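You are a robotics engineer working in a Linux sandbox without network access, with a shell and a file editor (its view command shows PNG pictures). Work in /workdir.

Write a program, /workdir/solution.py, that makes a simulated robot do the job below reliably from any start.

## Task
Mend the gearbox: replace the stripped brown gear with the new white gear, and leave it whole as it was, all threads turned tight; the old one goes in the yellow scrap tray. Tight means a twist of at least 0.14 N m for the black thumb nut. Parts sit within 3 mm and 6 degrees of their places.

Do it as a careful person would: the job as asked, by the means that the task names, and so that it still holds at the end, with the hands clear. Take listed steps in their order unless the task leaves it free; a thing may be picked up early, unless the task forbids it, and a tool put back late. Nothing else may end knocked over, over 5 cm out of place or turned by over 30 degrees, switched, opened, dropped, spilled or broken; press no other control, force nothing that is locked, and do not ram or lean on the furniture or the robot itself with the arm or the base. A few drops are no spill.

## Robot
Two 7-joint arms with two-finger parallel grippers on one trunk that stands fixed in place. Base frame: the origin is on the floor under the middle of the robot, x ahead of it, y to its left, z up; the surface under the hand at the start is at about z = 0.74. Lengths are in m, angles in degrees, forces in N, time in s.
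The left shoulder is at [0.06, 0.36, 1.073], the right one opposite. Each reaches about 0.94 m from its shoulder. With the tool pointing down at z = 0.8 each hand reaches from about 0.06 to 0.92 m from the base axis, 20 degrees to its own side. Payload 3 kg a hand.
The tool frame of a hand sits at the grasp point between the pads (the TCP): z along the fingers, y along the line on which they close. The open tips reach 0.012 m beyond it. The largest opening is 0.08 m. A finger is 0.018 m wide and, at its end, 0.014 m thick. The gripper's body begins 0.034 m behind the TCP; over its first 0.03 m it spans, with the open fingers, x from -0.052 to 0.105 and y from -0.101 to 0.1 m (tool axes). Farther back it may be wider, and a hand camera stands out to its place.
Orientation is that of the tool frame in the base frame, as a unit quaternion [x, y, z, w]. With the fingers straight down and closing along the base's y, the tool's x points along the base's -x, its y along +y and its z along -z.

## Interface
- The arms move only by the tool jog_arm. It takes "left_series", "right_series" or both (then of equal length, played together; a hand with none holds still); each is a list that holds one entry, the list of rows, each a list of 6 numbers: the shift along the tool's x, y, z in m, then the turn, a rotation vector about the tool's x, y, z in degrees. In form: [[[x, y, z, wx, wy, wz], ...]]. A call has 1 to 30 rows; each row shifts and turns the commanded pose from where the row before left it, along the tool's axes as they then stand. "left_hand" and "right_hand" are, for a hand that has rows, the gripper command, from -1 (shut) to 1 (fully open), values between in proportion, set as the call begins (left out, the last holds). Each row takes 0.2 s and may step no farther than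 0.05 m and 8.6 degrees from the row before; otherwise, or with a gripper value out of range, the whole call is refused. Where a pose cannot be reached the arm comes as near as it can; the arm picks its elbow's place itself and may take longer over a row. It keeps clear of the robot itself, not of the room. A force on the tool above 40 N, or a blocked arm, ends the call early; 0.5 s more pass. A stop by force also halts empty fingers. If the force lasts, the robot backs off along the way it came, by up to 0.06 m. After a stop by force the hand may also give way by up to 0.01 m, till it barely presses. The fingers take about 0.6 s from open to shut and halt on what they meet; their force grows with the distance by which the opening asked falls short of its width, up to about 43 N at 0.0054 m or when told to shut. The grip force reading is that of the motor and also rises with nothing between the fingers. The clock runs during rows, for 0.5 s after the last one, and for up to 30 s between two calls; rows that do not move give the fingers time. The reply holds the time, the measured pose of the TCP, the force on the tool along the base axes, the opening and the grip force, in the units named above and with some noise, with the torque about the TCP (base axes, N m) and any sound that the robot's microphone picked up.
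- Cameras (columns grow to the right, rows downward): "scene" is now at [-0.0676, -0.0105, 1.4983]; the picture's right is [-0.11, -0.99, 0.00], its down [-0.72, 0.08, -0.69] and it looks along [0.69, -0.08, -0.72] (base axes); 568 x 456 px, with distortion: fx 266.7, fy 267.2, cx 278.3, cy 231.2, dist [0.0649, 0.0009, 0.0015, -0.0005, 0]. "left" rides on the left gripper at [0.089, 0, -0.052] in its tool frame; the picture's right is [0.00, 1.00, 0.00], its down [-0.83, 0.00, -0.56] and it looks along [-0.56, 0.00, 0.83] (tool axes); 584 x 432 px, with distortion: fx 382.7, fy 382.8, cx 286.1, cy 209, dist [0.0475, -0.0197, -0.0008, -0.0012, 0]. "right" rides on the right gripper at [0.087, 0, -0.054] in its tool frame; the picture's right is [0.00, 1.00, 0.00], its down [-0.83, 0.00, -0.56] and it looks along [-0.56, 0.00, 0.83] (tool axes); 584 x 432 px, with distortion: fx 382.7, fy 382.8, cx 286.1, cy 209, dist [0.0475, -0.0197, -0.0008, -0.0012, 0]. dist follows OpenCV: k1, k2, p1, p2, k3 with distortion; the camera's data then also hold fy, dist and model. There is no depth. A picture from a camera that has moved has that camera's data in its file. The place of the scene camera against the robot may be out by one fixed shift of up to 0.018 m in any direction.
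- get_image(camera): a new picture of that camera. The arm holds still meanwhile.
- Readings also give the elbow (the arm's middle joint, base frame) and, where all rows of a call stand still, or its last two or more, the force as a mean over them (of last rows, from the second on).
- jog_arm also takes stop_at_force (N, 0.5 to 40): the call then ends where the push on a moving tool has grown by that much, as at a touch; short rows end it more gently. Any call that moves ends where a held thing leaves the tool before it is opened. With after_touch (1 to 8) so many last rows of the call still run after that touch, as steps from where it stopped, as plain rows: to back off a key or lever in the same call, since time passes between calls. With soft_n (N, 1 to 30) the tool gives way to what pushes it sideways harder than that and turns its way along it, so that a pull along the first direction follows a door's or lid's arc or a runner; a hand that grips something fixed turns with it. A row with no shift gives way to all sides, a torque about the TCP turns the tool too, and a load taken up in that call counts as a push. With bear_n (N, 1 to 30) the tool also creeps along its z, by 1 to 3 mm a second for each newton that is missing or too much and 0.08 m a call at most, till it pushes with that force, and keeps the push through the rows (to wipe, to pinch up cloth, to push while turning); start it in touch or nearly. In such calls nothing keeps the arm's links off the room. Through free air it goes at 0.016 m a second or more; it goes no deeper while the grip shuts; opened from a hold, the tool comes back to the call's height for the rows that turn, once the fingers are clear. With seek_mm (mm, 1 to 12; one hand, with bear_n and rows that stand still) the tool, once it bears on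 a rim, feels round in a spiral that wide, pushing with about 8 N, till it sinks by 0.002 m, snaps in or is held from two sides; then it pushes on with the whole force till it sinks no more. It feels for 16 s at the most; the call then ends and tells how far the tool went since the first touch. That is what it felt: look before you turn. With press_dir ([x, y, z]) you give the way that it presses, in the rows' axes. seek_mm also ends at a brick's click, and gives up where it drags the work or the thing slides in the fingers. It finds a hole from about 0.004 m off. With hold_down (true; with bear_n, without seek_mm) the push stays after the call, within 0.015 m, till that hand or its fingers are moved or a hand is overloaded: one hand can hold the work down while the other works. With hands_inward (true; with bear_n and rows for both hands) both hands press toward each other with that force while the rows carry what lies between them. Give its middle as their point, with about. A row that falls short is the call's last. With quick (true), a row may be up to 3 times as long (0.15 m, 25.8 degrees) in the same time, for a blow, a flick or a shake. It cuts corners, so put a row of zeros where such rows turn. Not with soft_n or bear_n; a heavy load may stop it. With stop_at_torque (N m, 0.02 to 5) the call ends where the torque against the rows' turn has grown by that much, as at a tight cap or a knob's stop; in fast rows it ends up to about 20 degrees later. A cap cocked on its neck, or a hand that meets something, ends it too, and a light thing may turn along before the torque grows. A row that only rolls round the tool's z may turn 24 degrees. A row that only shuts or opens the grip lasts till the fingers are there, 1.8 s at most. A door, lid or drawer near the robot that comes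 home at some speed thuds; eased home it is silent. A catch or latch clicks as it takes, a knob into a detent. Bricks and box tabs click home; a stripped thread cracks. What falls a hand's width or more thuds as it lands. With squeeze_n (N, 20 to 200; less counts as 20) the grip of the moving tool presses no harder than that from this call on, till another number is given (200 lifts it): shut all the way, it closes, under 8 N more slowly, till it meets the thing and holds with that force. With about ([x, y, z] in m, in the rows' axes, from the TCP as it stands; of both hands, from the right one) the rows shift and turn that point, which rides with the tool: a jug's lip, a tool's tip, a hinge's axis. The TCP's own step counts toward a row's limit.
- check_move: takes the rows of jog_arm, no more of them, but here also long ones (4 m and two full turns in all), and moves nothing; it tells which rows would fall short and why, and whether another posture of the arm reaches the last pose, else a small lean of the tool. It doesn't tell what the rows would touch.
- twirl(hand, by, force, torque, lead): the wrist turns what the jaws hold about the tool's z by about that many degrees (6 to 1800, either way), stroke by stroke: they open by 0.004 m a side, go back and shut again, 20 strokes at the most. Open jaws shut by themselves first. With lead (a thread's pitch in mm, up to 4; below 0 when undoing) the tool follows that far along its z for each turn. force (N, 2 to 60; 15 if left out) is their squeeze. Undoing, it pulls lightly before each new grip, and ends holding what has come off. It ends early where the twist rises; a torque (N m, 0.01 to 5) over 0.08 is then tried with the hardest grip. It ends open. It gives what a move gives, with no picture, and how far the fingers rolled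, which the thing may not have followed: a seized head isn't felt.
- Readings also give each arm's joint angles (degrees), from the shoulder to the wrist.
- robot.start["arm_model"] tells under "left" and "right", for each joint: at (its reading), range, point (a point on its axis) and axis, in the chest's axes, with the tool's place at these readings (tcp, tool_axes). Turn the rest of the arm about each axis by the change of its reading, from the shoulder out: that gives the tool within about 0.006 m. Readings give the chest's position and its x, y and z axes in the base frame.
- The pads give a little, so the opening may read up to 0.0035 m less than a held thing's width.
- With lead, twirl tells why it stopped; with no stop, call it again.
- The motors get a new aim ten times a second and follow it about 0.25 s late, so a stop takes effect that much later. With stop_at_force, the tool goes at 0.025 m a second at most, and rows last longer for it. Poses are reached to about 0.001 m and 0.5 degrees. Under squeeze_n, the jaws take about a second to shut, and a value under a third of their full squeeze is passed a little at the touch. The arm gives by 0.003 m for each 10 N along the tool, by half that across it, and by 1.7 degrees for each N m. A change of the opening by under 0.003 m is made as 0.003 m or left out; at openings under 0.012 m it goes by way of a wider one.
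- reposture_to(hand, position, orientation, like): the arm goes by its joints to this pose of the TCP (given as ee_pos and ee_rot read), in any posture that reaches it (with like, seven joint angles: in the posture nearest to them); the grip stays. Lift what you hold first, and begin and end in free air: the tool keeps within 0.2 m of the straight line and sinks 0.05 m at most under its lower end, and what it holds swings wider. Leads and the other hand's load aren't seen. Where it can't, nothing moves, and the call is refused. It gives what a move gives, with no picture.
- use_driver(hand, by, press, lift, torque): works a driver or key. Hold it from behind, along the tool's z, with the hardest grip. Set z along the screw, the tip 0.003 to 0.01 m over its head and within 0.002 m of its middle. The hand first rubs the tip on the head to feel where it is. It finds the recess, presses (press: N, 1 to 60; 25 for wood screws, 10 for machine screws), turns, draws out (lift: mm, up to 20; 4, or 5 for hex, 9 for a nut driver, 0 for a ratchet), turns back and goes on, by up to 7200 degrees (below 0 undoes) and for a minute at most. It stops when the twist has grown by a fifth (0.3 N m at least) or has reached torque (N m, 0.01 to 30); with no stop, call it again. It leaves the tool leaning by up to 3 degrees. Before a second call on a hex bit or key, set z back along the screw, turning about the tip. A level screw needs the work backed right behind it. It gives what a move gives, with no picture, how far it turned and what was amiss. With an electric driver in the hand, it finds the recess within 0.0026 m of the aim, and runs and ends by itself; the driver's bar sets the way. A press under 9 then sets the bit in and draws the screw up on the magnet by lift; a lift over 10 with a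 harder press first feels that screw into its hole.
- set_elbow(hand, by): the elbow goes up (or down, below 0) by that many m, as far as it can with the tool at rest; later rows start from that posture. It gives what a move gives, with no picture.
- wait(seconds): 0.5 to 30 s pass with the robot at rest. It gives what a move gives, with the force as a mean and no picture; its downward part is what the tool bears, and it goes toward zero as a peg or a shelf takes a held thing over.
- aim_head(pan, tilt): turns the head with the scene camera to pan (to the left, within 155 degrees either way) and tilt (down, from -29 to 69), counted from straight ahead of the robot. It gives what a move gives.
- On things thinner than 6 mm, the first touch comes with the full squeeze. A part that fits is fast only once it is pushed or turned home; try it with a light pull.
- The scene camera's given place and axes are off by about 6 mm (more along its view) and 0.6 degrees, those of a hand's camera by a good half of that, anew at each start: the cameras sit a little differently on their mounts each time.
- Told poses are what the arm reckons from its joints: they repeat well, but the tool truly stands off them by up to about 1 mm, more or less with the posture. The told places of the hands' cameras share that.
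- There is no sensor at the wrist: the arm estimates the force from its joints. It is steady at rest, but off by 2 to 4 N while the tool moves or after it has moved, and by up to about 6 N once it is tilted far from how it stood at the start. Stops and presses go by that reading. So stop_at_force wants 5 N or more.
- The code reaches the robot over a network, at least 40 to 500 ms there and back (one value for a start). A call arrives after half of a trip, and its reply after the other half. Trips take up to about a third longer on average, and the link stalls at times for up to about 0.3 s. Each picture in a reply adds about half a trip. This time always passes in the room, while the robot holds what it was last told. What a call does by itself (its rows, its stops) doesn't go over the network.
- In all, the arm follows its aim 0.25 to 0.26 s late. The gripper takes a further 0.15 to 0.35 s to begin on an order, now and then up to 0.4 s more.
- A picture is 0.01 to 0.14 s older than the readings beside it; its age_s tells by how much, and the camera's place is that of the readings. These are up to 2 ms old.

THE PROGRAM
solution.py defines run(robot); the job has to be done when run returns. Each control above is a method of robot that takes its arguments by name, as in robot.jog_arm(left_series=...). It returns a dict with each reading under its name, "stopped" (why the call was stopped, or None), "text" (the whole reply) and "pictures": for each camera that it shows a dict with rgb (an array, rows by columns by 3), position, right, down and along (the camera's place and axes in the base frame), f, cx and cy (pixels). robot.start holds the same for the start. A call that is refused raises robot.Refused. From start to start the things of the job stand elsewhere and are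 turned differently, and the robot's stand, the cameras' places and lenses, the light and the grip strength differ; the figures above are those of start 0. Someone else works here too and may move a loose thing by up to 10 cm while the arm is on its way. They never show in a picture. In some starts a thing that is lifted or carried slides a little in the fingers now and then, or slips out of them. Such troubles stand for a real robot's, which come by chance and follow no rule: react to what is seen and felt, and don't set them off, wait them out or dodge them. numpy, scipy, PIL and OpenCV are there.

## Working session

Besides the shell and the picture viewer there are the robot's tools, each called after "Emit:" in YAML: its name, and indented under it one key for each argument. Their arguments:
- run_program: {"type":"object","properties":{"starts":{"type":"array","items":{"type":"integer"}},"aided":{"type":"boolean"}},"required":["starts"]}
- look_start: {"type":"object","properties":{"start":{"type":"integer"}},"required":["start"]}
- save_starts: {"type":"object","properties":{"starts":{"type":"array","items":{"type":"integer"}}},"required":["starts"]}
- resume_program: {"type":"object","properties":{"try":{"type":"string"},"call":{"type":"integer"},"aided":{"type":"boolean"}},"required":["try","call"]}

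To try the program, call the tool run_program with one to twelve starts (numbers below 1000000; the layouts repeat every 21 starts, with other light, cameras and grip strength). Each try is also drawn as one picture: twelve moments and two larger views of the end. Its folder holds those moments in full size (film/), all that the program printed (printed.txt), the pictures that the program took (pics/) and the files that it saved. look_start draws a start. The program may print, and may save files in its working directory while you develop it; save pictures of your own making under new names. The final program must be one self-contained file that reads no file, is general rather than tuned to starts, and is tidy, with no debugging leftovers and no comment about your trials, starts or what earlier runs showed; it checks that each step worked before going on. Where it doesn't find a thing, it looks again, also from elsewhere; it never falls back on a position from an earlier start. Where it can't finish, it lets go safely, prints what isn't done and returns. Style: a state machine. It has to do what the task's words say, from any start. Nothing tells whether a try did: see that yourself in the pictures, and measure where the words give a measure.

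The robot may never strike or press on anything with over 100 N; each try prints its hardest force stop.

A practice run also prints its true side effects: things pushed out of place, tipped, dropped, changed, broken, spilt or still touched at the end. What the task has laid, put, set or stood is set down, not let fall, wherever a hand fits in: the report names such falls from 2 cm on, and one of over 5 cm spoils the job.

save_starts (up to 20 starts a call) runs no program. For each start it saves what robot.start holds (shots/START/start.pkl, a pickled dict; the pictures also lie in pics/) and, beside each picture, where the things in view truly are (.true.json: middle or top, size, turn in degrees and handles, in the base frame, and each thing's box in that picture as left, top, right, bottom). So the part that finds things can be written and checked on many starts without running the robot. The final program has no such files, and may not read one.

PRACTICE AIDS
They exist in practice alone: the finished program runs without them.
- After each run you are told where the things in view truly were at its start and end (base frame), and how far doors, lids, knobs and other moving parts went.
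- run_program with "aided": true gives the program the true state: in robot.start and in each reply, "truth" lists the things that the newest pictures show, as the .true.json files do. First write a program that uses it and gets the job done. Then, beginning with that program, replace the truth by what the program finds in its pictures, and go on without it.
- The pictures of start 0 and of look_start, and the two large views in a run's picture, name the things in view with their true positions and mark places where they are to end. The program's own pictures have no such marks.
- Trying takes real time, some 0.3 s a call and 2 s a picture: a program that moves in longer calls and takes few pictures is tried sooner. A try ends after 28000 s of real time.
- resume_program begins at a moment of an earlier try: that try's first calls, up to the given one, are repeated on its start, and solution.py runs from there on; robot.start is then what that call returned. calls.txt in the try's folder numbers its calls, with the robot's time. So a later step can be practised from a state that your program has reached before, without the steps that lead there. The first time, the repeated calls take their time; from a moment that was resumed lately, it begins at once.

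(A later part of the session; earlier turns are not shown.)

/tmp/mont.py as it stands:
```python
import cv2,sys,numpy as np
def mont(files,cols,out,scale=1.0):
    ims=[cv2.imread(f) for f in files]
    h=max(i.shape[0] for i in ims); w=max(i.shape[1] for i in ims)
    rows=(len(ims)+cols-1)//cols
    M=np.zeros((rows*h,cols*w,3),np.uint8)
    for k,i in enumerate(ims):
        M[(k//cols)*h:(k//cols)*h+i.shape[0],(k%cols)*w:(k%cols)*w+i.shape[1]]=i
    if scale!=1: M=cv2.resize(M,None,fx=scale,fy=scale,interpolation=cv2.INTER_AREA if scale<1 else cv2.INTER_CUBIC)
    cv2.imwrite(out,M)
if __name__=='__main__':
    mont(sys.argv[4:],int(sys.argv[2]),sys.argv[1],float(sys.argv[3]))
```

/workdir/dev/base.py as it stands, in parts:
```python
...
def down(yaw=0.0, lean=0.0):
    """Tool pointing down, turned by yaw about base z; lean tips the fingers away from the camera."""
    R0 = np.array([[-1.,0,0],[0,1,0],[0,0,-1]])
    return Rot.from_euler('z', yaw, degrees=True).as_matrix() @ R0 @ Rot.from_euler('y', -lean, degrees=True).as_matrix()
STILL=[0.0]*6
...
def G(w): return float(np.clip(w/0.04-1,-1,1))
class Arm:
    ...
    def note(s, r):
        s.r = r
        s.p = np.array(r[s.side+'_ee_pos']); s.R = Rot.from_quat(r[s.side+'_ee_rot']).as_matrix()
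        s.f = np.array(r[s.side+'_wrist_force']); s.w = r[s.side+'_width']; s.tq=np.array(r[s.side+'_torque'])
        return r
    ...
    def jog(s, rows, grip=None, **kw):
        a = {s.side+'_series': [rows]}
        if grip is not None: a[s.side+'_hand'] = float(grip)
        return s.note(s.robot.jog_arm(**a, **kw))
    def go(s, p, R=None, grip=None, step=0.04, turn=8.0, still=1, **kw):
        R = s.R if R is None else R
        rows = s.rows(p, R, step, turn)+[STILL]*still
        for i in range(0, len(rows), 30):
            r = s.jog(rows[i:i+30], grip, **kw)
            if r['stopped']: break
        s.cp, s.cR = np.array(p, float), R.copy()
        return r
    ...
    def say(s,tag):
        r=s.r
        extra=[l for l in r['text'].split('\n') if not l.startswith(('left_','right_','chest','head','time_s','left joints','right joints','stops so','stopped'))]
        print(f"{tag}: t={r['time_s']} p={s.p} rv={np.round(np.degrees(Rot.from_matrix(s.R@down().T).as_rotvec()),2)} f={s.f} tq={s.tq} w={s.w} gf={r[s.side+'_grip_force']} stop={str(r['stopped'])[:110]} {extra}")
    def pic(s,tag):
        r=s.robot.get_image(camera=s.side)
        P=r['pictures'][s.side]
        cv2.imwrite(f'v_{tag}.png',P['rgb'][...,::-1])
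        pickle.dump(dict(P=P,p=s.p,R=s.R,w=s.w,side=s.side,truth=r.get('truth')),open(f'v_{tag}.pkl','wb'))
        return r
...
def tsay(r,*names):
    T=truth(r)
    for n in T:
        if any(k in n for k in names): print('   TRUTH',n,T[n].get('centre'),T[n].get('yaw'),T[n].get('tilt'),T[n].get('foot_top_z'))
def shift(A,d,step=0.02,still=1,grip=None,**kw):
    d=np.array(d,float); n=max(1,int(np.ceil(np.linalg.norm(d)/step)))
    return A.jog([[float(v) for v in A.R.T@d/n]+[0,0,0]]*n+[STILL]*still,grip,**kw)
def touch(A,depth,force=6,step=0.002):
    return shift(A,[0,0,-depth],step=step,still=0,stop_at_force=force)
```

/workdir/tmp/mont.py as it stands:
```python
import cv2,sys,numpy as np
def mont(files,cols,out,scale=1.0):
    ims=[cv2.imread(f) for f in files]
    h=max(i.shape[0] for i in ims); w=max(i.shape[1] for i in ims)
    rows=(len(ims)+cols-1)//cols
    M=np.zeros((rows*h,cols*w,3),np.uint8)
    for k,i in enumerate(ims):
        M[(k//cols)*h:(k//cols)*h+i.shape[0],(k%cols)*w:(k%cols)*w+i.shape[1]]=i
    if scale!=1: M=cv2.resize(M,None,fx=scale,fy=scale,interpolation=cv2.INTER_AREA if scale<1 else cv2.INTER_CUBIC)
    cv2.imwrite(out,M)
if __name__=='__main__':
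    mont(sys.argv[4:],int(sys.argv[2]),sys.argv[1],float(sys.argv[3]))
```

```bash
cd /workdir; cat $(ls -d runs/* | tail -1)/printed.txt | grep -v "gearbox cover" | cut -c1-250 | head -90
```

```text
nut touch: t=211.0 p=[ 0.6505 -0.0199  0.7551] rv=[-0.34  0.11  0.11] f=[ 0.4 -0.2  1.7] tq=[0.06 0.23 0.16] w=0.0202 gf=21.7 stop=stopped in row 8 (left hand): the force on the tool changed by as much as was asked; the commanded pose now li []
cover shut: t=221.1 p=[0.7356 0.0356 0.7983] rv=[ 0.   -0.23  0.  ] f=[-0.5  4.  -0.1] tq=[ 0.19 -0.05 -0.05] w=0.0144 gf=23.3 stop=None []
cover touch: t=229.6 p=[0.7011 0.2398 0.7603] rv=[ 0.11 -0.11 -0.23] f=[1.1 0.8 1.6] tq=[-0.04 -0.06  0.03] w=0.0144 gf=22.6 stop=stopped in row 7 (left hand): the force on the tool changed by as much as was asked; the commanded pose now li []
green touch: t=240.9 p=[0.7355 0.0207 0.7813] rv=[  0.     0.12 -60.26] f=[-0.4  0.7  1.2] tq=[ 0.1  -0.09  0.13] w=0.0216 gf=0.0 stop=stopped in row 8 (left hand): the force on the tool changed by as much as was asked; the commanded pose now li []
green at: t=242.3 p=[0.7347 0.0209 0.7825] rv=[  0.     0.   -60.26] f=[0.  0.8 1.2] tq=[ 0.03 -0.03  0.16] w=0.0216 gf=0.1 stop=None []
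green shut: t=245.4 p=[0.7346 0.0209 0.7824] rv=[  0.     0.12 -60.26] f=[0.2 0.8 1.2] tq=[0.03 0.   0.15] w=0.0133 gf=28.6 stop=None []
green up: t=249.2 p=[0.7347 0.0206 0.8127] rv=[  0.     0.12 -60.26] f=[-0.4  0.1 -0.3] tq=[0.2  0.08 0.13] w=0.0133 gf=28.3 stop=None []
green up: t=250.6 p=[0.7347 0.0208 0.8226] rv=[  0.     0.   -60.26] f=[-1.1 -0.7 -0.1] tq=[ 0.24  0.01 -0.02] w=0.0133 gf=28.1 stop=None []
   TRUTH new white gear [0.629, 0.123, 0.751] -67.0 0 [0.74, 0.763]
   TRUTH large green gear [0.735, 0.02, 0.806] -90.0 0 [0.794, 0.817]
   TRUTH stripped brown gear [0.735, 0.052, 0.765] -90.0 0 [0.754, 0.777]
green touch table: t=257.9 p=[0.6309 0.0393 0.7682] rv=[  0.     0.   -59.84] f=[1.  0.3 1.2] tq=[0.05 0.16 0.03] w=0.0133 gf=28.9 stop=stopped in row 9 (left hand): the force on the tool changed by as much as was asked; the commanded pose now li []
open: t=260.1 p=[0.6308 0.0393 0.7682] rv=[  0.     0.   -59.84] f=[0.8 0.4 1.1] tq=[0.04 0.16 0.03] w=0.0223 gf=0.0 stop=None []
   TRUTH new white gear [0.629, 0.123, 0.751] -67.0 0 [0.74, 0.763]
   TRUTH large green gear [0.631, 0.039, 0.752] -90.0 0 [0.74, 0.763]
   TRUTH stripped brown gear [0.735, 0.052, 0.765] -90.0 0 [0.754, 0.777]
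brown shut: t=269.6 p=[0.7355 0.0508 0.7781] rv=[  0.12   0.   -59.9 ] f=[ 0.5 -0.3 -0.2] tq=[0.17 0.21 0.02] w=0.0126 gf=23.3 stop=None []
brown up: t=273.4 p=[0.7354 0.0513 0.8078] rv=[  0.12   0.   -59.9 ] f=[ 0.4 -0.2 -0.5] tq=[ 0.12  0.02 -0.01] w=0.0126 gf=23.4 stop=None []
brown up: t=275.0 p=[0.7354 0.0513 0.8202] rv=[  0.12   0.   -59.9 ] f=[-0.6  0.2  0. ] tq=[-0.02  0.16 -0.03] w=0.0126 gf=23.9 stop=None []
   TRUTH new white gear [0.629, 0.123, 0.751] -67.0 0 [0.74, 0.763]
   TRUTH large green gear [0.631, 0.039, 0.752] -90.0 0 [0.74, 0.763]
   TRUTH stripped brown gear [0.735, 0.052, 0.808] -90.0 1 [0.796, 0.819]
brown touch tray: t=283.1 p=[ 0.6669 -0.1315  0.7679] rv=[ -0.12   0.   -60.26] f=[0.5 0.1 0.9] tq=[0.28 0.12 0.11] w=0.0126 gf=23.3 stop=stopped in row 10 (left hand): the force on the tool changed by as much as was asked; the commanded pose now l [
open: t=285.2 p=[ 0.6661 -0.1306  0.7676] rv=[ -0.12   0.   -60.26] f=[0.8 0.1 0.9] tq=[ 0.32  0.14 -0.03] w=0.0227 gf=0.0 stop=None []
   TRUTH new white gear [0.629, 0.123, 0.751] -67.0 0 [0.74, 0.763]
   TRUTH large green gear [0.631, 0.039, 0.752] -90.0 0 [0.74, 0.763]
   TRUTH stripped brown gear [0.666, -0.129, 0.755] -91.0 0 [0.744, 0.766]
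white shut: t=302.7 p=[0.629  0.123  0.7646] rv=[ -0.12   0.   -60.41] f=[ 0.2 -0.5 -0.2] tq=[ 0.25 -0.03 -0.12] w=0.0122 gf=26.0 stop=None []
white up: t=305.7 p=[0.6295 0.1227 0.8242] rv=[ -0.12   0.   -60.41] f=[ 0.1 -0.5  0.4] tq=[0.01 0.1  0.03] w=0.0122 gf=26.4 stop=None []
   TRUTH new white gear [0.63, 0.122, 0.811] -67.0 0 [0.8, 0.822]
   TRUTH large green gear [0.631, 0.039, 0.752] -90.0 0 [0.74, 0.763]
   TRUTH stripped brown gear [0.666, -0.129, 0.755] -91.0 0 [0.744, 0.766]
white over: t=308.5 p=[0.7352 0.0525 0.811 ] rv=[  0.36   0.12 -59.9 ] f=[-0.3  0.4  0.3] tq=[ 0.17  0.01 -0.07] w=0.0122 gf=25.7 stop=None []
white touch: t=313.9 p=[0.7349 0.0523 0.7783] rv=[  0.36   0.12 -59.9 ] f=[-1.9  0.8  1.1] tq=[ 0.04 -0.08  0.01] w=0.0122 gf=25.4 stop=stopped in row 19 (left hand): the force on the tool changed by as much as was asked; the commanded pose now l []
   TRUTH new white gear [0.735, 0.052, 0.765] -66.0 0 [0.754, 0.777]
   TRUTH large green gear [0.631, 0.039, 0.752] -90.0 0 [0.74, 0.763]
   TRUTH stripped brown gear [0.666, -0.129, 0.755] -91.0 0 [0.744, 0.766]
open: t=316.5 p=[0.7349 0.0522 0.7783] rv=[  0.36   0.12 -59.9 ] f=[-1.4  1.1  0.9] tq=[ 0.06 -0.1   0.01] w=0.0212 gf=0.0 stop=None []
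   TRUTH new white gear [0.735, 0.052, 0.765] -66.0 0 [0.754, 0.777]
   TRUTH large green gear [0.631, 0.039, 0.752] -90.0 0 [0.74, 0.763]
   TRUTH stripped brown gear [0.666, -0.129, 0.755] -91.0 0 [0.744, 0.766]
green shut: t=325.1 p=[0.6302 0.0392 0.7679] rv=[ -0.12   0.   -59.84] f=[-0.6  0.7  0.3] tq=[-0.03  0.03  0.12] w=0.0133 gf=27.6 stop=None []
green over: t=330.1 p=[0.7354 0.0206 0.8164] rv=[  0.24   0.24 -60.26] f=[0.  0.6 1.4] tq=[-0.01  0.   -0.13] w=0.0133 gf=27.2 stop=None []
green touch: t=335.8 p=[0.7345 0.0215 0.7824] rv=[  0.24   0.24 -60.26] f=[-0.3  1.9  0.8] tq=[-0.09  0.08 -0.03] w=0.0133 gf=28.3 stop=stopped in row 20 (left hand): the force on the tool changed by as much as was asked; the commanded pose now l []
   TRUTH new white gear [0.735, 0.052, 0.765] -66.0 0 [0.754, 0.777]
   TRUTH large green gear [0.735, 0.021, 0.766] -90.0 1 [0.753, 0.778]
   TRUTH stripped brown gear [0.666, -0.129, 0.755] -91.0 0 [0.744, 0.766]
open: t=338.4 p=[0.7356 0.0213 0.7821] rv=[  0.24   0.24 -60.26] f=[0.1 1.4 0.5] tq=[-0.06  0.04 -0.05] w=0.0212 gf=0.0 stop=None []
   TRUTH new white gear [0.735, 0.052, 0.765] -66.0 0 [0.754, 0.777]
   TRUTH large green gear [0.735, 0.021, 0.766] -90.0 0 [0.754, 0.777]
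   TRUTH stripped brown gear [0.666, -0.129, 0.755] -91.0 0 [0.744, 0.766]
```

```bash
cd /workdir && cat > dev/ex6.py <<'E'
def phases(A,tag,xy,zs,name,angles):
    for a in angles:
        shift(A,[0,0,0.013],step=0.004)
        A.go([*xy,zs+0.012],down(-60+a))
        touch(A,0.016,force=7); A.say(f'{tag} {a} touch'); tsay(A.r,name,'white')
        if A.p[2]>zs+0.001:
            A.pic(f'{tag}_{a}')
            A.jog([[0,0,0,0,0,1.5]]*6,bear_n=6); A.say(tag+' turn'); tsay(A.r,name,'white')
def run(robot):
    A = Arm(robot,'left',robot.start)
    R=down(-60)
    A.go([0.735,0.021,0.7822],R,step=0.01)
    A.jog([STILL]*5,grip=-1,squeeze_n=30); A.say('green shut'); zg=A.p[2]
    phases(A,'green',[0.735,0.021],zg,'green',[2,4,5.5])
    shift(A,[0,0,0.035],step=0.005)
    A.go([0.63,0.04,0.82],R); A.go([0.63,0.04,0.775],R)
    touch(A,0.015); zgt=A.p[2]
    A.jog([STILL]*4,grip=G(0.022))
    shift(A,[0,0,0.05])
    A.go([0.735,0.052,0.81],R); A.go([0.735,0.052,0.778],R,step=0.01)
    A.jog([STILL]*5,grip=-1,squeeze_n=30); A.say('white shut'); zw=A.p[2]
    phases(A,'white',[0.735,0.052],zw,'white',[2,4,6,12])
    A.jog([STILL]*4,grip=G(0.022))
    shift(A,[0,0,0.04]); A.pic('white_only')
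    A.go([0.63,0.04,0.82],R); A.go([0.63,0.04,zgt],R,step=0.01)
    A.jog([STILL]*5,grip=-1,squeeze_n=30)
    shift(A,[0,0,0.05],step=0.02)
    A.go([0.735,0.021,zg+0.034],R,still=2)
    touch(A,0.04,force=7); A.say('green touch'); tsay(A.pic('green_touch'),'green','white')
    if A.p[2]>zg+0.001:
        A.jog([[0,0,0,0,0,1.5]]*6,bear_n=6); A.say('green turn'); tsay(A.r,'green','white')
    A.jog([STILL]*4,grip=G(0.022))
    shift(A,[0,0,0.04]); A.pic('both')
    R=down(0)
    A.go([0.70,0.24,0.82],R,grip=G(0.03)); A.pic('cover_table2'); A.go([0.7005,0.24,0.7605],R,step=0.01)
    A.jog([STILL]*5,grip=-1,squeeze_n=30); A.say('cover shut')
    shift(A,[0,0,0.065],step=0.02)
    A.go([0.735,0.0357,0.82],R,still=2); tsay(A.pic('cover_over'),'cover')
    touch(A,0.03,force=7); A.say('cover touch'); tsay(A.pic('cover_touch'),'cover')
    A.jog([STILL]*4,grip=G(0.03))
    shift(A,[0,0,0.03]); tsay(A.pic('cover_on'),'cover')
    A.go([0.65,-0.02,0.82],R); A.go([0.65,-0.02,0.755],R,step=0.01)
    A.jog([STILL]*5,grip=-1,squeeze_n=30); A.say('nut shut')
    shift(A,[0,0,0.065],step=0.02)
    A.go([0.735,-0.022,0.82],R,still=2); tsay(A.pic('nut_over'),'nut')
    touch(A,0.02,force=6); A.say('nut touch'); tsay(A.pic('nut_touch'),'nut')
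    for k in range(4):
        r=A.note(robot.twirl(hand='left',by=[360,1800,720,360][k],lead=1.0,force=25,torque=0.2)); A.say('twirl')
        tsay(A.pic(f'nut_on{k}'),'nut')
        if r['stopped']: break
    shift(A,[0,0,0.04]); tsay(A.pic('end'),'nut','cover','gear')
E
cat dev/base.py dev/ex6.py > solution.py
```

```text
(no output)
```

Emit:
resume_program:
  try: "runs/008_start0"
  call: 78
  aided: true

```text
start 0: the program ran to its end; ended at 600 s after 82 calls; force stops 9, the hardest at 48 N; side effects: none; picture: runs/009_start0/film.png
truly, at the start (base frame, m): new white gear middle [0.629, 0.123, 0.751], turned -67.0 degrees; large green gear middle [0.735, 0.021, 0.766], turned -90.0 degrees; clear gearbox cover middle [0.735, 0.028, 0.788], turned -90.0 degrees; black thumb nut middle [0.735, -0.022, 0.79], turned -90.0 degrees; stripped brown gear middle [0.735, 0.052, 0.765], turned -90.0 degrees; scrap top [0.666, -0.131, 0.744], turned -66.0 degrees; yellow scrap tray middle [0.666, -0.131, 0.751], turned -66.0 degrees; cross screwdriver middle [0.845, -0.11, 0.755], turned -82.0 degrees; white block middle [0.838, 0.194, 0.752], turned -22.0 degrees; green block middle [0.843, 0.246, 0.752], turned -39.0 degrees; orange block middle [0.843, 0.142, 0.752], turned -5.0 degrees; parts scale tare button middle [0.874, -0.325, 0.759], slid to -0.0 (shut 0.0, open 0.002); front carton flap middle [0.878, 0.387, 0.825], turned to 25.0 degrees (shut 180.0, open 0.0)
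truly, at the end (base frame, m): new white gear middle [0.67, 0.062, 0.751], turned 83.0 degrees; large green gear middle [0.63, 0.038, 0.752], turned -90.0 degrees; clear gearbox cover middle [0.735, 0.028, 0.788], turned -90.0 degrees; black thumb nut middle [0.735, -0.022, 0.79], turned -111.0 degrees; stripped brown gear middle [0.666, -0.129, 0.755], turned -91.0 degrees; scrap top [0.667, -0.131, 0.744], turned -66.0 degrees; cross screwdriver middle [0.845, -0.11, 0.755], turned -82.0 degrees; yellow scrap tray middle [0.667, -0.131, 0.751], turned -66.0 degrees; orange block middle [0.843, 0.142, 0.752], turned -5.0 degrees; blue block middle [0.885, 0.146, 0.752], turned -56.0 degrees; white block middle [0.838, 0.194, 0.752], turned -22.0 degrees; yellow block middle [0.89, 0.198, 0.752], turned -73.0 degrees; green block middle [0.843, 0.246, 0.752], turned -39.0 degrees; red block middle [0.885, 0.25, 0.752], turned -90.0 degrees; parts scale tare button middle [0.874, -0.325, 0.759], slid to -0.0 (shut 0.0, open 0.002); parts scale middle [0.96, -0.27, 0.749], turned -90.0 degrees
truly, parts that move: parts scale tare button slides from 0 (shut) to 2 (open) mm: -0 at the start, -0 to -0 on the way, -0 at the end; front carton flap turns from 180 (shut) to 0 (open) degrees: 25 at the start, 25 to 25 on the way, 25 at the end
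hut: t=407.4 p=[0.7009 0.2387 0.7607] rv=[ 0.11 -0.11  0.  ] f=[ 0.3 -0.1  1.9] tq=[ 0.07 -0.03  0.12] w=0.0144 gf=24.0 stop=None []
   TRUTH clear gearbox cover [0.734, 0.028, 0.81] -90.0 0 [0.799, 0.821]
cover touch: t=416.5 p=[0.7356 0.0359 0.7989] rv=[-0.23  0.11 -0.34] f=[0.7 0.1 1.9] tq=[0.32 0.13 0.1 ] w=0.0144 gf=23.9 stop=stopped in row 15 (left hand): the force on the tool changed by as much as was asked; the commanded pose now l []
   TRUTH clear gearbox cover [0.735, 0.028, 0.789] -90.0 0 [0.778, 0.799]
   TRUTH clear gearbox cover [0.735, 0.028, 0.788] -90.0 0 [0.778, 0.799]
nut shut: t=428.2 p=[ 0.6508 -0.0202  0.7539] rv=[0.34 0.11 0.11] f=[-0.2  0.3  0.6] tq=[0.16 0.04 0.13] w=0.0205 gf=25.0 stop=None []
   TRUTH black thumb nut [0.734, -0.021, 0.813] -90.0 1 [0.806, 0.82]
nut touch: t=435.8 p=[ 0.7357 -0.0227  0.8032] rv=[-0.23 -0.23  0.  ] f=[ 1.3 -0.3  1.1] tq=[0.04 0.1  0.06] w=0.0205 gf=25.0 stop=stopped in row 10 (left hand): the force on the tool changed by as much as was asked; the commanded pose now l []
   TRUTH black thumb nut [0.735, -0.022, 0.796] -91.0 0 [0.789, 0.803]
twirl: t=455.9 p=[ 0.7348 -0.0225  0.8024] rv=[ -0.18   0.54 179.43] f=[ 0.1 -0.6  0. ] tq=[ 0.26 -0.06 -0.04] w=0.0324 gf=0.1 stop=None ['fingers rolled: 360.0', 'strokes: 3']
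   TRUTH black thumb nut [0.735, -0.022, 0.795] -91.0 0 [0.788, 0.802]
twirl: t=518.9 p=[ 0.7349 -0.0225  0.7998] rv=[  0.29   0.14 128.56] f=[0.1 0.1 0.1] tq=[0.12 0.04 0.26] w=0.0324 gf=0.2 stop=None ['fingers rolled: 950.0', 'strokes: 6']
   TRUTH black thumb nut [0.735, -0.022, 0.792] 39.0 0 [0.785, 0.799]
twirl: t=570.4 p=[ 0.7348 -0.0224  0.7978] rv=[  0.29  -0.71 128.56] f=[-0.4  0.8  0.7] tq=[ 0.13  0.04 -0.01] w=0.032 gf=0.0 stop=None ['fingers rolled: 720.0', 'strokes: 5']
   TRUTH black thumb nut [0.735, -0.022, 0.79] 39.0 0 [0.783, 0.797]
twirl: t=597.1 p=[ 0.7351 -0.0224  0.7977] rv=[   0.32    0.97 -159.26] f=[ 0.8 -0.2  1.2] tq=[0.22 0.28 0.04] w=0.0324 gf=0.0 stop=the twist at the wrist rose to the torque asked for ['fingers rolled: 149.0', 'strokes: 3']
   TRUTH black thumb nut [0.735, -0.022, 0.79] -111.0 0 [0.783, 0.797]
   TRUTH new white gear [0.67, 0.062, 0.751] 83.0 0 [0.74, 0.763]
   TRUTH large green gear [0.63, 0.038, 0.752] -90.0 0 [0.74, 0.763]
   TRUTH clear gearbox cover [0.735, 0.028, 0.788] -90.0 0 [0.778, 0.799]
   TRUTH black thumb nut [0.735, -0.022, 0.79] -111.0 0 [0.783, 0.797]
   TRUTH stripped brown gear [0.666, -0.129, 0.755] -91.0 0 [0.744, 0.766]
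```

```bash
cd /workdir; cat $(ls -d runs/* | tail -1)/printed.txt | cut -c1-290 | head -90
```

```text
green shut: t=309.2 p=[0.7336 0.0211 0.7819] rv=[  0.     0.12 -59.49] f=[-5.4  1.4  1. ] tq=[0.11 0.15 0.06] w=0.0144 gf=23.9 stop=None []
green 2 touch: t=316.3 p=[0.7356 0.0192 0.7794] rv=[  0.12   0.24 -58.31] f=[-1.9  1.5  0.6] tq=[ 0.01 -0.24 -0.22] w=0.005 gf=26.4 stop=stopped in row 8 (left hand): the held thing left the tool; the commanded pose is now the measured one []
   TRUTH new white gear [0.67, 0.062, 0.754] 78.0 7 [0.739, 0.769]
   TRUTH large green gear [0.63, 0.038, 0.752] -90.0 0 [0.74, 0.763]
   TRUTH white block [0.838, 0.194, 0.752] -22.0 0 [0.74, 0.765]
   TRUTH green block [0.843, 0.246, 0.752] -39.0 0 [0.74, 0.765]
green 4 touch: t=321.3 p=[0.7356 0.0192 0.7796] rv=[  0.24   0.36 -57.74] f=[-0.8  1.3  0.5] tq=[ 0.11 -0.21 -0.22] w=0.005 gf=25.8 stop=stopped in row 4 (left hand): the force on the tool changed by as much as was asked; the commanded pose now li []
   TRUTH new white gear [0.67, 0.062, 0.751] 83.0 0 [0.74, 0.763]
   TRUTH large green gear [0.63, 0.038, 0.752] -90.0 0 [0.74, 0.763]
   TRUTH white block [0.838, 0.194, 0.752] -22.0 0 [0.74, 0.765]
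   TRUTH green block [0.843, 0.246, 0.752] -39.0 0 [0.74, 0.765]
green 5.5 touch: t=326.2 p=[0.7353 0.0201 0.7805] rv=[  0.24   0.36 -56.97] f=[-0.8  1.2  0. ] tq=[-0.03 -0.33 -0.11] w=0.005 gf=26.4 stop=stopped in row 4 (left hand): the force on the tool changed by as much as was asked; the commanded pose now li []
   TRUTH new white gear [0.67, 0.062, 0.751] 83.0 0 [0.74, 0.763]
   TRUTH large green gear [0.63, 0.038, 0.752] -90.0 0 [0.74, 0.763]
   TRUTH white block [0.838, 0.194, 0.752] -22.0 0 [0.74, 0.765]
   TRUTH green block [0.843, 0.246, 0.752] -39.0 0 [0.74, 0.765]
white shut: t=343.1 p=[0.7349 0.0518 0.7786] rv=[  0.     0.12 -60.  ] f=[ 0.8 -0.3  0.3] tq=[-0.16  0.    0.2 ] w=0.005 gf=26.4 stop=None []
white 2 touch: t=348.1 p=[0.7345 0.0522 0.7793] rv=[  0.24   0.48 -58.57] f=[-0.2  0.1  0. ] tq=[ 0.02 -0.22  0.06] w=0.005 gf=26.0 stop=stopped in row 4 (left hand): the force on the tool changed by as much as was asked; the commanded pose now li []
   TRUTH new white gear [0.67, 0.062, 0.751] 83.0 0 [0.74, 0.763]
   TRUTH white block [0.838, 0.194, 0.752] -22.0 0 [0.74, 0.765]
white 4 touch: t=353.0 p=[0.7344 0.0525 0.7802] rv=[  0.12   0.24 -57.9 ] f=[-0.8  1.7  2.1] tq=[-0.13 -0.07  0.02] w=0.005 gf=26.1 stop=stopped in row 4 (left hand): the force on the tool changed by as much as was asked; the commanded pose now li []
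   TRUTH new white gear [0.67, 0.062, 0.751] 83.0 0 [0.74, 0.763]
   TRUTH white block [0.838, 0.194, 0.752] -22.0 0 [0.74, 0.765]
white turn: t=355.9 p=[0.7345 0.0526 0.7802] rv=[  0.12   0.24 -66.59] f=[-0.9  1.4  5.7] tq=[0.21 0.13 0.07] w=0.005 gf=25.9 stop=None []
   TRUTH new white gear [0.67, 0.062, 0.751] 83.0 0 [0.74, 0.763]
   TRUTH white block [0.838, 0.194, 0.752] -22.0 0 [0.74, 0.765]
white 6 touch: t=361.3 p=[0.7342 0.0525 0.7808] rv=[  0.24   0.36 -54.62] f=[-1.6  0.6  2.2] tq=[ 0.34  0.02 -0.03] w=0.005 gf=26.0 stop=stopped in row 5 (left hand): the force on the tool changed by as much as was asked; the commanded pose now li []
   TRUTH new white gear [0.67, 0.062, 0.751] 83.0 0 [0.74, 0.763]
   TRUTH white block [0.838, 0.194, 0.752] -22.0 0 [0.74, 0.765]
white turn: t=364.1 p=[0.7343 0.0528 0.7807] rv=[  0.12   0.24 -63.76] f=[1.4 0.9 5.1] tq=[0.23 0.01 0.05] w=0.005 gf=26.2 stop=None []
   TRUTH new white gear [0.67, 0.062, 0.751] 83.0 0 [0.74, 0.763]
   TRUTH white block [0.838, 0.194, 0.752] -22.0 0 [0.74, 0.765]
white 12 touch: t=369.5 p=[0.7336 0.0529 0.7818] rv=[  0.24   0.83 -48.16] f=[ 1.2 -0.1  1.1] tq=[ 0.14 -0.11 -0.05] w=0.005 gf=26.2 stop=stopped in row 4 (left hand): the force on the tool changed by as much as was asked; the commanded pose now li []
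   TRUTH new white gear [0.67, 0.062, 0.751] 83.0 0 [0.74, 0.763]
   TRUTH white block [0.838, 0.194, 0.752] -22.0 0 [0.74, 0.765]
white turn: t=372.4 p=[0.7338 0.0532 0.7818] rv=[  0.24   0.72 -56.82] f=[0.8 0.3 4.8] tq=[ 0.21 -0.18  0.  ] w=0.005 gf=25.9 stop=None []
   TRUTH new white gear [0.67, 0.062, 0.751] 83.0 0 [0.74, 0.763]
   TRUTH white block [0.838, 0.194, 0.752] -22.0 0 [0.74, 0.765]
green touch: t=391.2 p=[0.7349 0.0205 0.7945] rv=[ -0.12   0.24 -60.  ] f=[-0.9 -0.6  1.4] tq=[ 0.37 -0.1   0.01] w=0.0 gf=0.2 stop=stopped in row 14 (left hand): the force on the tool changed by as much as was asked; the commanded pose now l []
   TRUTH new white gear [0.67, 0.062, 0.751] 83.0 0 [0.74, 0.763]
   TRUTH large green gear [0.63, 0.038, 0.752] -90.0 0 [0.74, 0.763]
   TRUTH white block [0.838, 0.194, 0.752] -22.0 0 [0.74, 0.765]
   TRUTH green block [0.843, 0.246, 0.752] -39.0 0 [0.74, 0.765]
green turn: t=394.0 p=[0.7357 0.0208 0.7946] rv=[  0.    -0.12 -68.9 ] f=[-2.3 -1.6  6.4] tq=[ 0.29  0.02 -0.06] w=0.0 gf=0.1 stop=None []
   TRUTH new white gear [0.67, 0.062, 0.751] 83.0 0 [0.74, 0.763]
   TRUTH large green gear [0.63, 0.038, 0.752] -90.0 0 [0.74, 0.763]
   TRUTH white block [0.838, 0.194, 0.752] -22.0 0 [0.74, 0.765]
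   TRUTH green block [0.843, 0.246, 0.752] -39.0 0 [0.74, 0.765]
cover shut: t=407.4 p=[0.7009 0.2387 0.7607] rv=[ 0.11 -0.11  0.  ] f=[ 0.3 -0.1  1.9] tq=[ 0.07 -0.03  0.12] w=0.0144 gf=24.0 stop=None []
   TRUTH clear gearbox cover [0.734, 0.028, 0.81] -90.0 0 [0.799, 0.821]
cover touch: t=416.5 p=[0.7356 0.0359 0.7989] rv=[-0.23  0.11 -0.34] f=[0.7 0.1 1.9] tq=[0.32 0.13 0.1 ] w=0.0144 gf=23.9 stop=stopped in row 15 (left hand): the force on the tool changed by as much as was asked; the commanded pose now l []
   TRUTH clear gearbox cover [0.735, 0.028, 0.789] -90.0 0 [0.778, 0.799]
   TRUTH clear gearbox cover [0.735, 0.028, 0.788] -90.0 0 [0.778, 0.799]
nut shut: t=428.2 p=[ 0.6508 -0.0202  0.7539] rv=[0.34 0.11 0.11] f=[-0.2  0.3  0.6] tq=[0.16 0.04 0.13] w=0.0205 gf=25.0 stop=None []
   TRUTH black thumb nut [0.734, -0.021, 0.813] -90.0 1 [0.806, 0.82]
nut touch: t=435.8 p=[ 0.7357 -0.0227  0.8032] rv=[-0.23 -0.23  0.  ] f=[ 1.3 -0.3  1.1] tq=[0.04 0.1  0.06] w=0.0205 gf=25.0 stop=stopped in row 10 (left hand): the force on the tool changed by as much as was asked; the commanded pose now l []
   TRUTH black thumb nut [0.735, -0.022, 0.796] -91.0 0 [0.789, 0.803]
twirl: t=455.9 p=[ 0.7348 -0.0225  0.8024] rv=[ -0.18   0.54 179.43] f=[ 0.1 -0.6  0. ] tq=[ 0.26 -0.06 -0.04] w=0.0324 gf=0.1 stop=None ['fingers rolled: 360.0', 'strokes: 3']
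   TRUTH black thumb nut [0.735, -0.022, 0.795] -91.0 0 [0.788, 0.802]
twirl: t=518.9 p=[ 0.7349 -0.0225  0.7998] rv=[  0.29   0.14 128.56] f=[0.1 0.1 0.1] tq=[0.12 0.04 0.26] w=0.0324 gf=0.2 stop=None ['fingers rolled: 950.0', 'strokes: 6']
   TRUTH black thumb nut [0.735, -0.022, 0.792] 39.0 0 [0.785, 0.799]
twirl: t=570.4 p=[ 0.7348 -0.0224  0.7978] rv=[  0.29  -0.71 128.56] f=[-0.4  0.8  0.7] tq=[ 0.13  0.04 -0.01] w=0.032 gf=0.0 stop=None ['fingers rolled: 720.0', 'strokes: 5']
   TRUTH black thumb nut [0.735, -0.022, 0.79] 39.0 0 [0.783, 0.797]
twirl: t=597.1 p=[ 0.7351 -0.0224  0.7977] rv=[   0.32    0.97 -159.26] f=[ 0.8 -0.2  1.2] tq=[0.22 0.28 0.04] w=0.0324 gf=0.0 stop=the twist at the wrist rose to the torque asked for ['fingers rolled: 149.0', 'strokes: 3']
   TRUTH black thumb nut [0.735, -0.022, 0.79] -111.0 0 [0.783, 0.797]
   TRUTH new white gear [0.67, 0.062, 0.751] 83.0 0 [0.74, 0.763]
   TRUTH large green gear [0.63, 0.038, 0.752] -90.0 0 [0.74, 0.763]
   TRUTH clear gearbox cover [0.735, 0.028, 0.788] -90.0 0 [0.778, 0.799]
   TRUTH black thumb nut [0.735, -0.022, 0.79] -111.0 0 [0.783, 0.797]
   TRUTH stripped brown gear [0.666, -0.129, 0.755] -91.0 0 [0.744, 0.766]
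```

```bash
cd /workdir && tail -3 runs/008_start0/calls.txt; cat > dev/ex7.py <<'E'
def phases(A,tag,xy,zs,name,angles):
    for a in angles:
        shift(A,[0,0,0.011],step=0.004)
        if A.r['stopped']: A.say('lift failed'); return
        A.go([*xy,zs+0.011],down(-60+a))
        touch(A,0.016,force=7); A.say(f'{tag} {a} touch'); tsay(A.r,name,'white gear')
        if A.p[2]>zs+0.001:
            A.pic(f'{tag}_{a}')
            A.jog([[0,0,0,0,0,1.5]]*6,bear_n=6); A.say(tag+' turn'); tsay(A.r,name,'white gear')
def run(robot):
    A = Arm(robot,'left',robot.start)
    R=down(-60)
    A.go([0.735,0.021,0.7822],R,step=0.01)
    A.jog([STILL]*5,grip=-1,squeeze_n=30); A.say('green shut'); zg=A.p[2]
    phases(A,'green',[0.735,0.021],zg,'green gear',[2,5.5])
    shift(A,[0,0,0.035],step=0.005)
    A.go([0.63,0.04,0.82],R); A.go([0.63,0.04,0.775],R)
    touch(A,0.015); zgt=A.p[2]
    A.jog([STILL]*4,grip=G(0.022))
    shift(A,[0,0,0.05])
    A.go([0.735,0.052,0.81],R); A.go([0.735,0.052,0.778],R,step=0.01)
    A.jog([STILL]*5,grip=-1,squeeze_n=30); A.say('white shut'); zw=A.p[2]
    phases(A,'white',[0.735,0.052],zw,'white gear',[2,4,6,12])
    A.jog([STILL]*4,grip=G(0.022))
    shift(A,[0,0,0.04]); A.pic('white_only')
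    A.go([0.63,0.04,0.82],R); A.go([0.63,0.04,zgt],R,step=0.01)
    A.jog([STILL]*5,grip=-1,squeeze_n=30)
    shift(A,[0,0,0.05],step=0.02)
    A.go([0.735,0.021,zg+0.034],R,still=2)
    touch(A,0.04,force=7); A.say('green touch'); tsay(A.pic('green_touch'),'green gear','white gear')
    if A.p[2]>zg+0.001:
        A.jog([[0,0,0,0,0,1.5]]*6,bear_n=6); A.say('green turn'); tsay(A.r,'green gear','white gear')
    A.jog([STILL]*4,grip=G(0.022))
    shift(A,[0,0,0.04]); A.pic('both')
E
cat dev/base.py dev/ex7.py > solution.py
```

```text
98 338.4 s jog_arm
99 339.9 s jog_arm
100 340.4 s get_image
```

Emit:
resume_program:
  try: "runs/008_start0"
  call: 100
  aided: true

```text
start 0: the program ran to its end; ended at 423 s after 42 calls; force stops 0; side effects: none; picture: runs/010_start0/film.png
truly, at the start (base frame, m): new white gear middle [0.629, 0.123, 0.751], turned -67.0 degrees; large green gear middle [0.735, 0.021, 0.766], turned -90.0 degrees; clear gearbox cover middle [0.735, 0.028, 0.788], turned -90.0 degrees; black thumb nut middle [0.735, -0.022, 0.79], turned -90.0 degrees; stripped brown gear middle [0.735, 0.052, 0.765], turned -90.0 degrees; scrap top [0.666, -0.131, 0.744], turned -66.0 degrees; yellow scrap tray middle [0.666, -0.131, 0.751], turned -66.0 degrees; cross screwdriver middle [0.845, -0.11, 0.755], turned -82.0 degrees; white block middle [0.838, 0.194, 0.752], turned -22.0 degrees; green block middle [0.843, 0.246, 0.752], turned -39.0 degrees; orange block middle [0.843, 0.142, 0.752], turned -5.0 degrees; parts scale tare button middle [0.874, -0.325, 0.759], slid to -0.0 (shut 0.0, open 0.002); front carton flap middle [0.878, 0.387, 0.825], turned to 25.0 degrees (shut 180.0, open 0.0)
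truly, at the end (base frame, m): new white gear middle [0.735, 0.052, 0.765], turned -53.0 degrees; large green gear middle [0.735, 0.021, 0.766], turned -91.0 degrees; clear gearbox cover middle [0.7, 0.232, 0.75], turned -90.0 degrees; black thumb nut middle [0.65, -0.02, 0.747], turned -90.0 degrees; stripped brown gear middle [0.666, -0.129, 0.755], turned -91.0 degrees; scrap top [0.667, -0.131, 0.744], turned -66.0 degrees; cross screwdriver middle [0.845, -0.11, 0.755], turned -82.0 degrees; orange block middle [0.843, 0.142, 0.752], turned -5.0 degrees; yellow scrap tray middle [0.667, -0.131, 0.751], turned -66.0 degrees; blue block middle [0.885, 0.146, 0.752], turned -56.0 degrees; white block middle [0.838, 0.194, 0.752], turned -22.0 degrees; yellow block middle [0.89, 0.198, 0.752], turned -73.0 degrees; green block middle [0.843, 0.246, 0.752], turned -39.0 degrees; red block middle [0.885, 0.25, 0.752], turned -90.0 degrees; parts scale middle [0.96, -0.27, 0.749], turned -90.0 degrees; parts scale tare button middle [0.874, -0.325, 0.759], slid to -0.0 (shut 0.0, open 0.002)
truly, parts that move: parts scale tare button slides from 0 (shut) to 2 (open) mm: -0 at the start, -0 to -0 on the way, -0 at the end; front carton flap turns from 180 (shut) to 0 (open) degrees: 25 at the start, 25 to 25 on the way, 25 at the end; belt speed dial turns from -120 (shut) to 120 (open) degrees: 0 at the start, 0 to 0 on the way, 0 at the end; back carton flap turns from 180 (shut) to 0 (open) degrees: 68 at the start, 68 to 68 on the way, 68 at the end
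.6] tq=[ 0.21 -0.1   0.17] w=0.0133 gf=26.7 stop=stopped in row 8 (left hand): the force on the tool changed by as much as was asked; the commanded pose now li []
   TRUTH new white gear [0.735, 0.052, 0.765] -66.0 0 [0.754, 0.777]
   TRUTH large green gear [0.735, 0.021, 0.766] -89.0 0 [0.754, 0.777]
green 5.5 touch: t=357.0 p=[0.735  0.0207 0.7822] rv=[ -0.12   0.   -54.51] f=[-0.5 -4.1 -1.2] tq=[0.12 0.12 0.01] w=0.0133 gf=26.4 stop=stopped in row 8 (left hand): the force on the tool changed by as much as was asked; the commanded pose now li []
   TRUTH new white gear [0.735, 0.052, 0.765] -66.0 0 [0.754, 0.777]
   TRUTH large green gear [0.735, 0.021, 0.766] -85.0 0 [0.754, 0.777]
white shut: t=375.4 p=[0.7354 0.0513 0.7785] rv=[  0.     0.   -60.26] f=[0.  0.7 0.6] tq=[ 0.05  0.02 -0.03] w=0.0122 gf=24.4 stop=None []
white 2 touch: t=381.1 p=[0.7352 0.0513 0.7783] rv=[  0.     0.   -58.15] f=[ 0.  -0.4  2.4] tq=[ 0.12 -0.01  0.18] w=0.0122 gf=24.4 stop=stopped in row 8 (left hand): the force on the tool changed by as much as was asked; the commanded pose now li []
   TRUTH new white gear [0.735, 0.052, 0.765] -64.0 1 [0.754, 0.777]
white 4 touch: t=386.9 p=[0.735  0.0513 0.7782] rv=[ -0.12   0.   -55.95] f=[ 0.  -4.1  1.7] tq=[0.16 0.08 0.06] w=0.0122 gf=24.1 stop=stopped in row 8 (left hand): the force on the tool changed by as much as was asked; the commanded pose now li []
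   TRUTH new white gear [0.735, 0.052, 0.765] -62.0 1 [0.754, 0.777]
white 6 touch: t=392.8 p=[0.735  0.0515 0.7783] rv=[  0.24  -0.12 -54.1 ] f=[ 1.3 -2.9  1.4] tq=[ 0.14 -0.03  0.1 ] w=0.0122 gf=23.8 stop=stopped in row 8 (left hand): the force on the tool changed by as much as was asked; the commanded pose now li []
   TRUTH new white gear [0.735, 0.052, 0.765] -60.0 0 [0.754, 0.777]
white 12 touch: t=398.7 p=[0.7353 0.0515 0.7784] rv=[  0.12   0.35 -47.9 ] f=[ 1.4 -4.2  1.2] tq=[ 0.27  0.23 -0.05] w=0.0122 gf=23.7 stop=stopped in row 8 (left hand): the force on the tool changed by as much as was asked; the commanded pose now li []
   TRUTH new white gear [0.735, 0.052, 0.765] -53.0 0 [0.754, 0.777]
green touch: t=418.1 p=[0.7348 0.0208 0.7819] rv=[  0.    -0.12 -59.9 ] f=[0.1 0.1 0.4] tq=[0.16 0.05 0.08] w=0.0133 gf=27.5 stop=stopped in row 20 (left hand): the force on the tool changed by as much as was asked; the commanded pose now l []
   TRUTH new white gear [0.735, 0.052, 0.765] -53.0 0 [0.754, 0.777]
   TRUTH large green gear [0.735, 0.021, 0.766] -91.0 0 [0.754, 0.777]
```

```bash
cd /workdir; cat $(ls -d runs/* | tail -1)/printed.txt | cut -c1-220 | head -90
```

```text
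green shut: t=345.1 p=[0.7351 0.0208 0.782 ] rv=[ -0.12  -0.36 -59.9 ] f=[ 0.4 -2.5  0.5] tq=[0.04 0.19 0.04] w=0.0133 gf=26.9 stop=None []
green 2 touch: t=351.1 p=[0.735  0.0206 0.7821] rv=[  0.12   0.   -58.  ] f=[-0.7 -1.5  0.6] tq=[ 0.21 -0.1   0.17] w=0.0133 gf=26.7 stop=stopped in row 8 (left hand): the force on the tool changed by as much as was aske
   TRUTH new white gear [0.735, 0.052, 0.765] -66.0 0 [0.754, 0.777]
   TRUTH large green gear [0.735, 0.021, 0.766] -89.0 0 [0.754, 0.777]
green 5.5 touch: t=357.0 p=[0.735  0.0207 0.7822] rv=[ -0.12   0.   -54.51] f=[-0.5 -4.1 -1.2] tq=[0.12 0.12 0.01] w=0.0133 gf=26.4 stop=stopped in row 8 (left hand): the force on the tool changed by as much as was asked
   TRUTH new white gear [0.735, 0.052, 0.765] -66.0 0 [0.754, 0.777]
   TRUTH large green gear [0.735, 0.021, 0.766] -85.0 0 [0.754, 0.777]
white shut: t=375.4 p=[0.7354 0.0513 0.7785] rv=[  0.     0.   -60.26] f=[0.  0.7 0.6] tq=[ 0.05  0.02 -0.03] w=0.0122 gf=24.4 stop=None []
white 2 touch: t=381.1 p=[0.7352 0.0513 0.7783] rv=[  0.     0.   -58.15] f=[ 0.  -0.4  2.4] tq=[ 0.12 -0.01  0.18] w=0.0122 gf=24.4 stop=stopped in row 8 (left hand): the force on the tool changed by as much as was aske
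   TRUTH new white gear [0.735, 0.052, 0.765] -64.0 1 [0.754, 0.777]
white 4 touch: t=386.9 p=[0.735  0.0513 0.7782] rv=[ -0.12   0.   -55.95] f=[ 0.  -4.1  1.7] tq=[0.16 0.08 0.06] w=0.0122 gf=24.1 stop=stopped in row 8 (left hand): the force on the tool changed by as much as was asked; 
   TRUTH new white gear [0.735, 0.052, 0.765] -62.0 1 [0.754, 0.777]
white 6 touch: t=392.8 p=[0.735  0.0515 0.7783] rv=[  0.24  -0.12 -54.1 ] f=[ 1.3 -2.9  1.4] tq=[ 0.14 -0.03  0.1 ] w=0.0122 gf=23.8 stop=stopped in row 8 (left hand): the force on the tool changed by as much as was aske
   TRUTH new white gear [0.735, 0.052, 0.765] -60.0 0 [0.754, 0.777]
white 12 touch: t=398.7 p=[0.7353 0.0515 0.7784] rv=[  0.12   0.35 -47.9 ] f=[ 1.4 -4.2  1.2] tq=[ 0.27  0.23 -0.05] w=0.0122 gf=23.7 stop=stopped in row 8 (left hand): the force on the tool changed by as much as was ask
   TRUTH new white gear [0.735, 0.052, 0.765] -53.0 0 [0.754, 0.777]
green touch: t=418.1 p=[0.7348 0.0208 0.7819] rv=[  0.    -0.12 -59.9 ] f=[0.1 0.1 0.4] tq=[0.16 0.05 0.08] w=0.0133 gf=27.5 stop=stopped in row 20 (left hand): the force on the tool changed by as much as was asked; the 
   TRUTH new white gear [0.735, 0.052, 0.765] -53.0 0 [0.754, 0.777]
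   TRUTH large green gear [0.735, 0.021, 0.766] -91.0 0 [0.754, 0.777]
```

```bash
cd /workdir && python3 tmp/mont.py tmp/a.png 3 1 runs/008_start0/v_{bare_0_25,bare_-60_0,green_held,green_table,brown_tray,white_over}.png runs/009_start0/v_{cover_over,nut_over,nut_touch}.png
```

```text
(no output)
```

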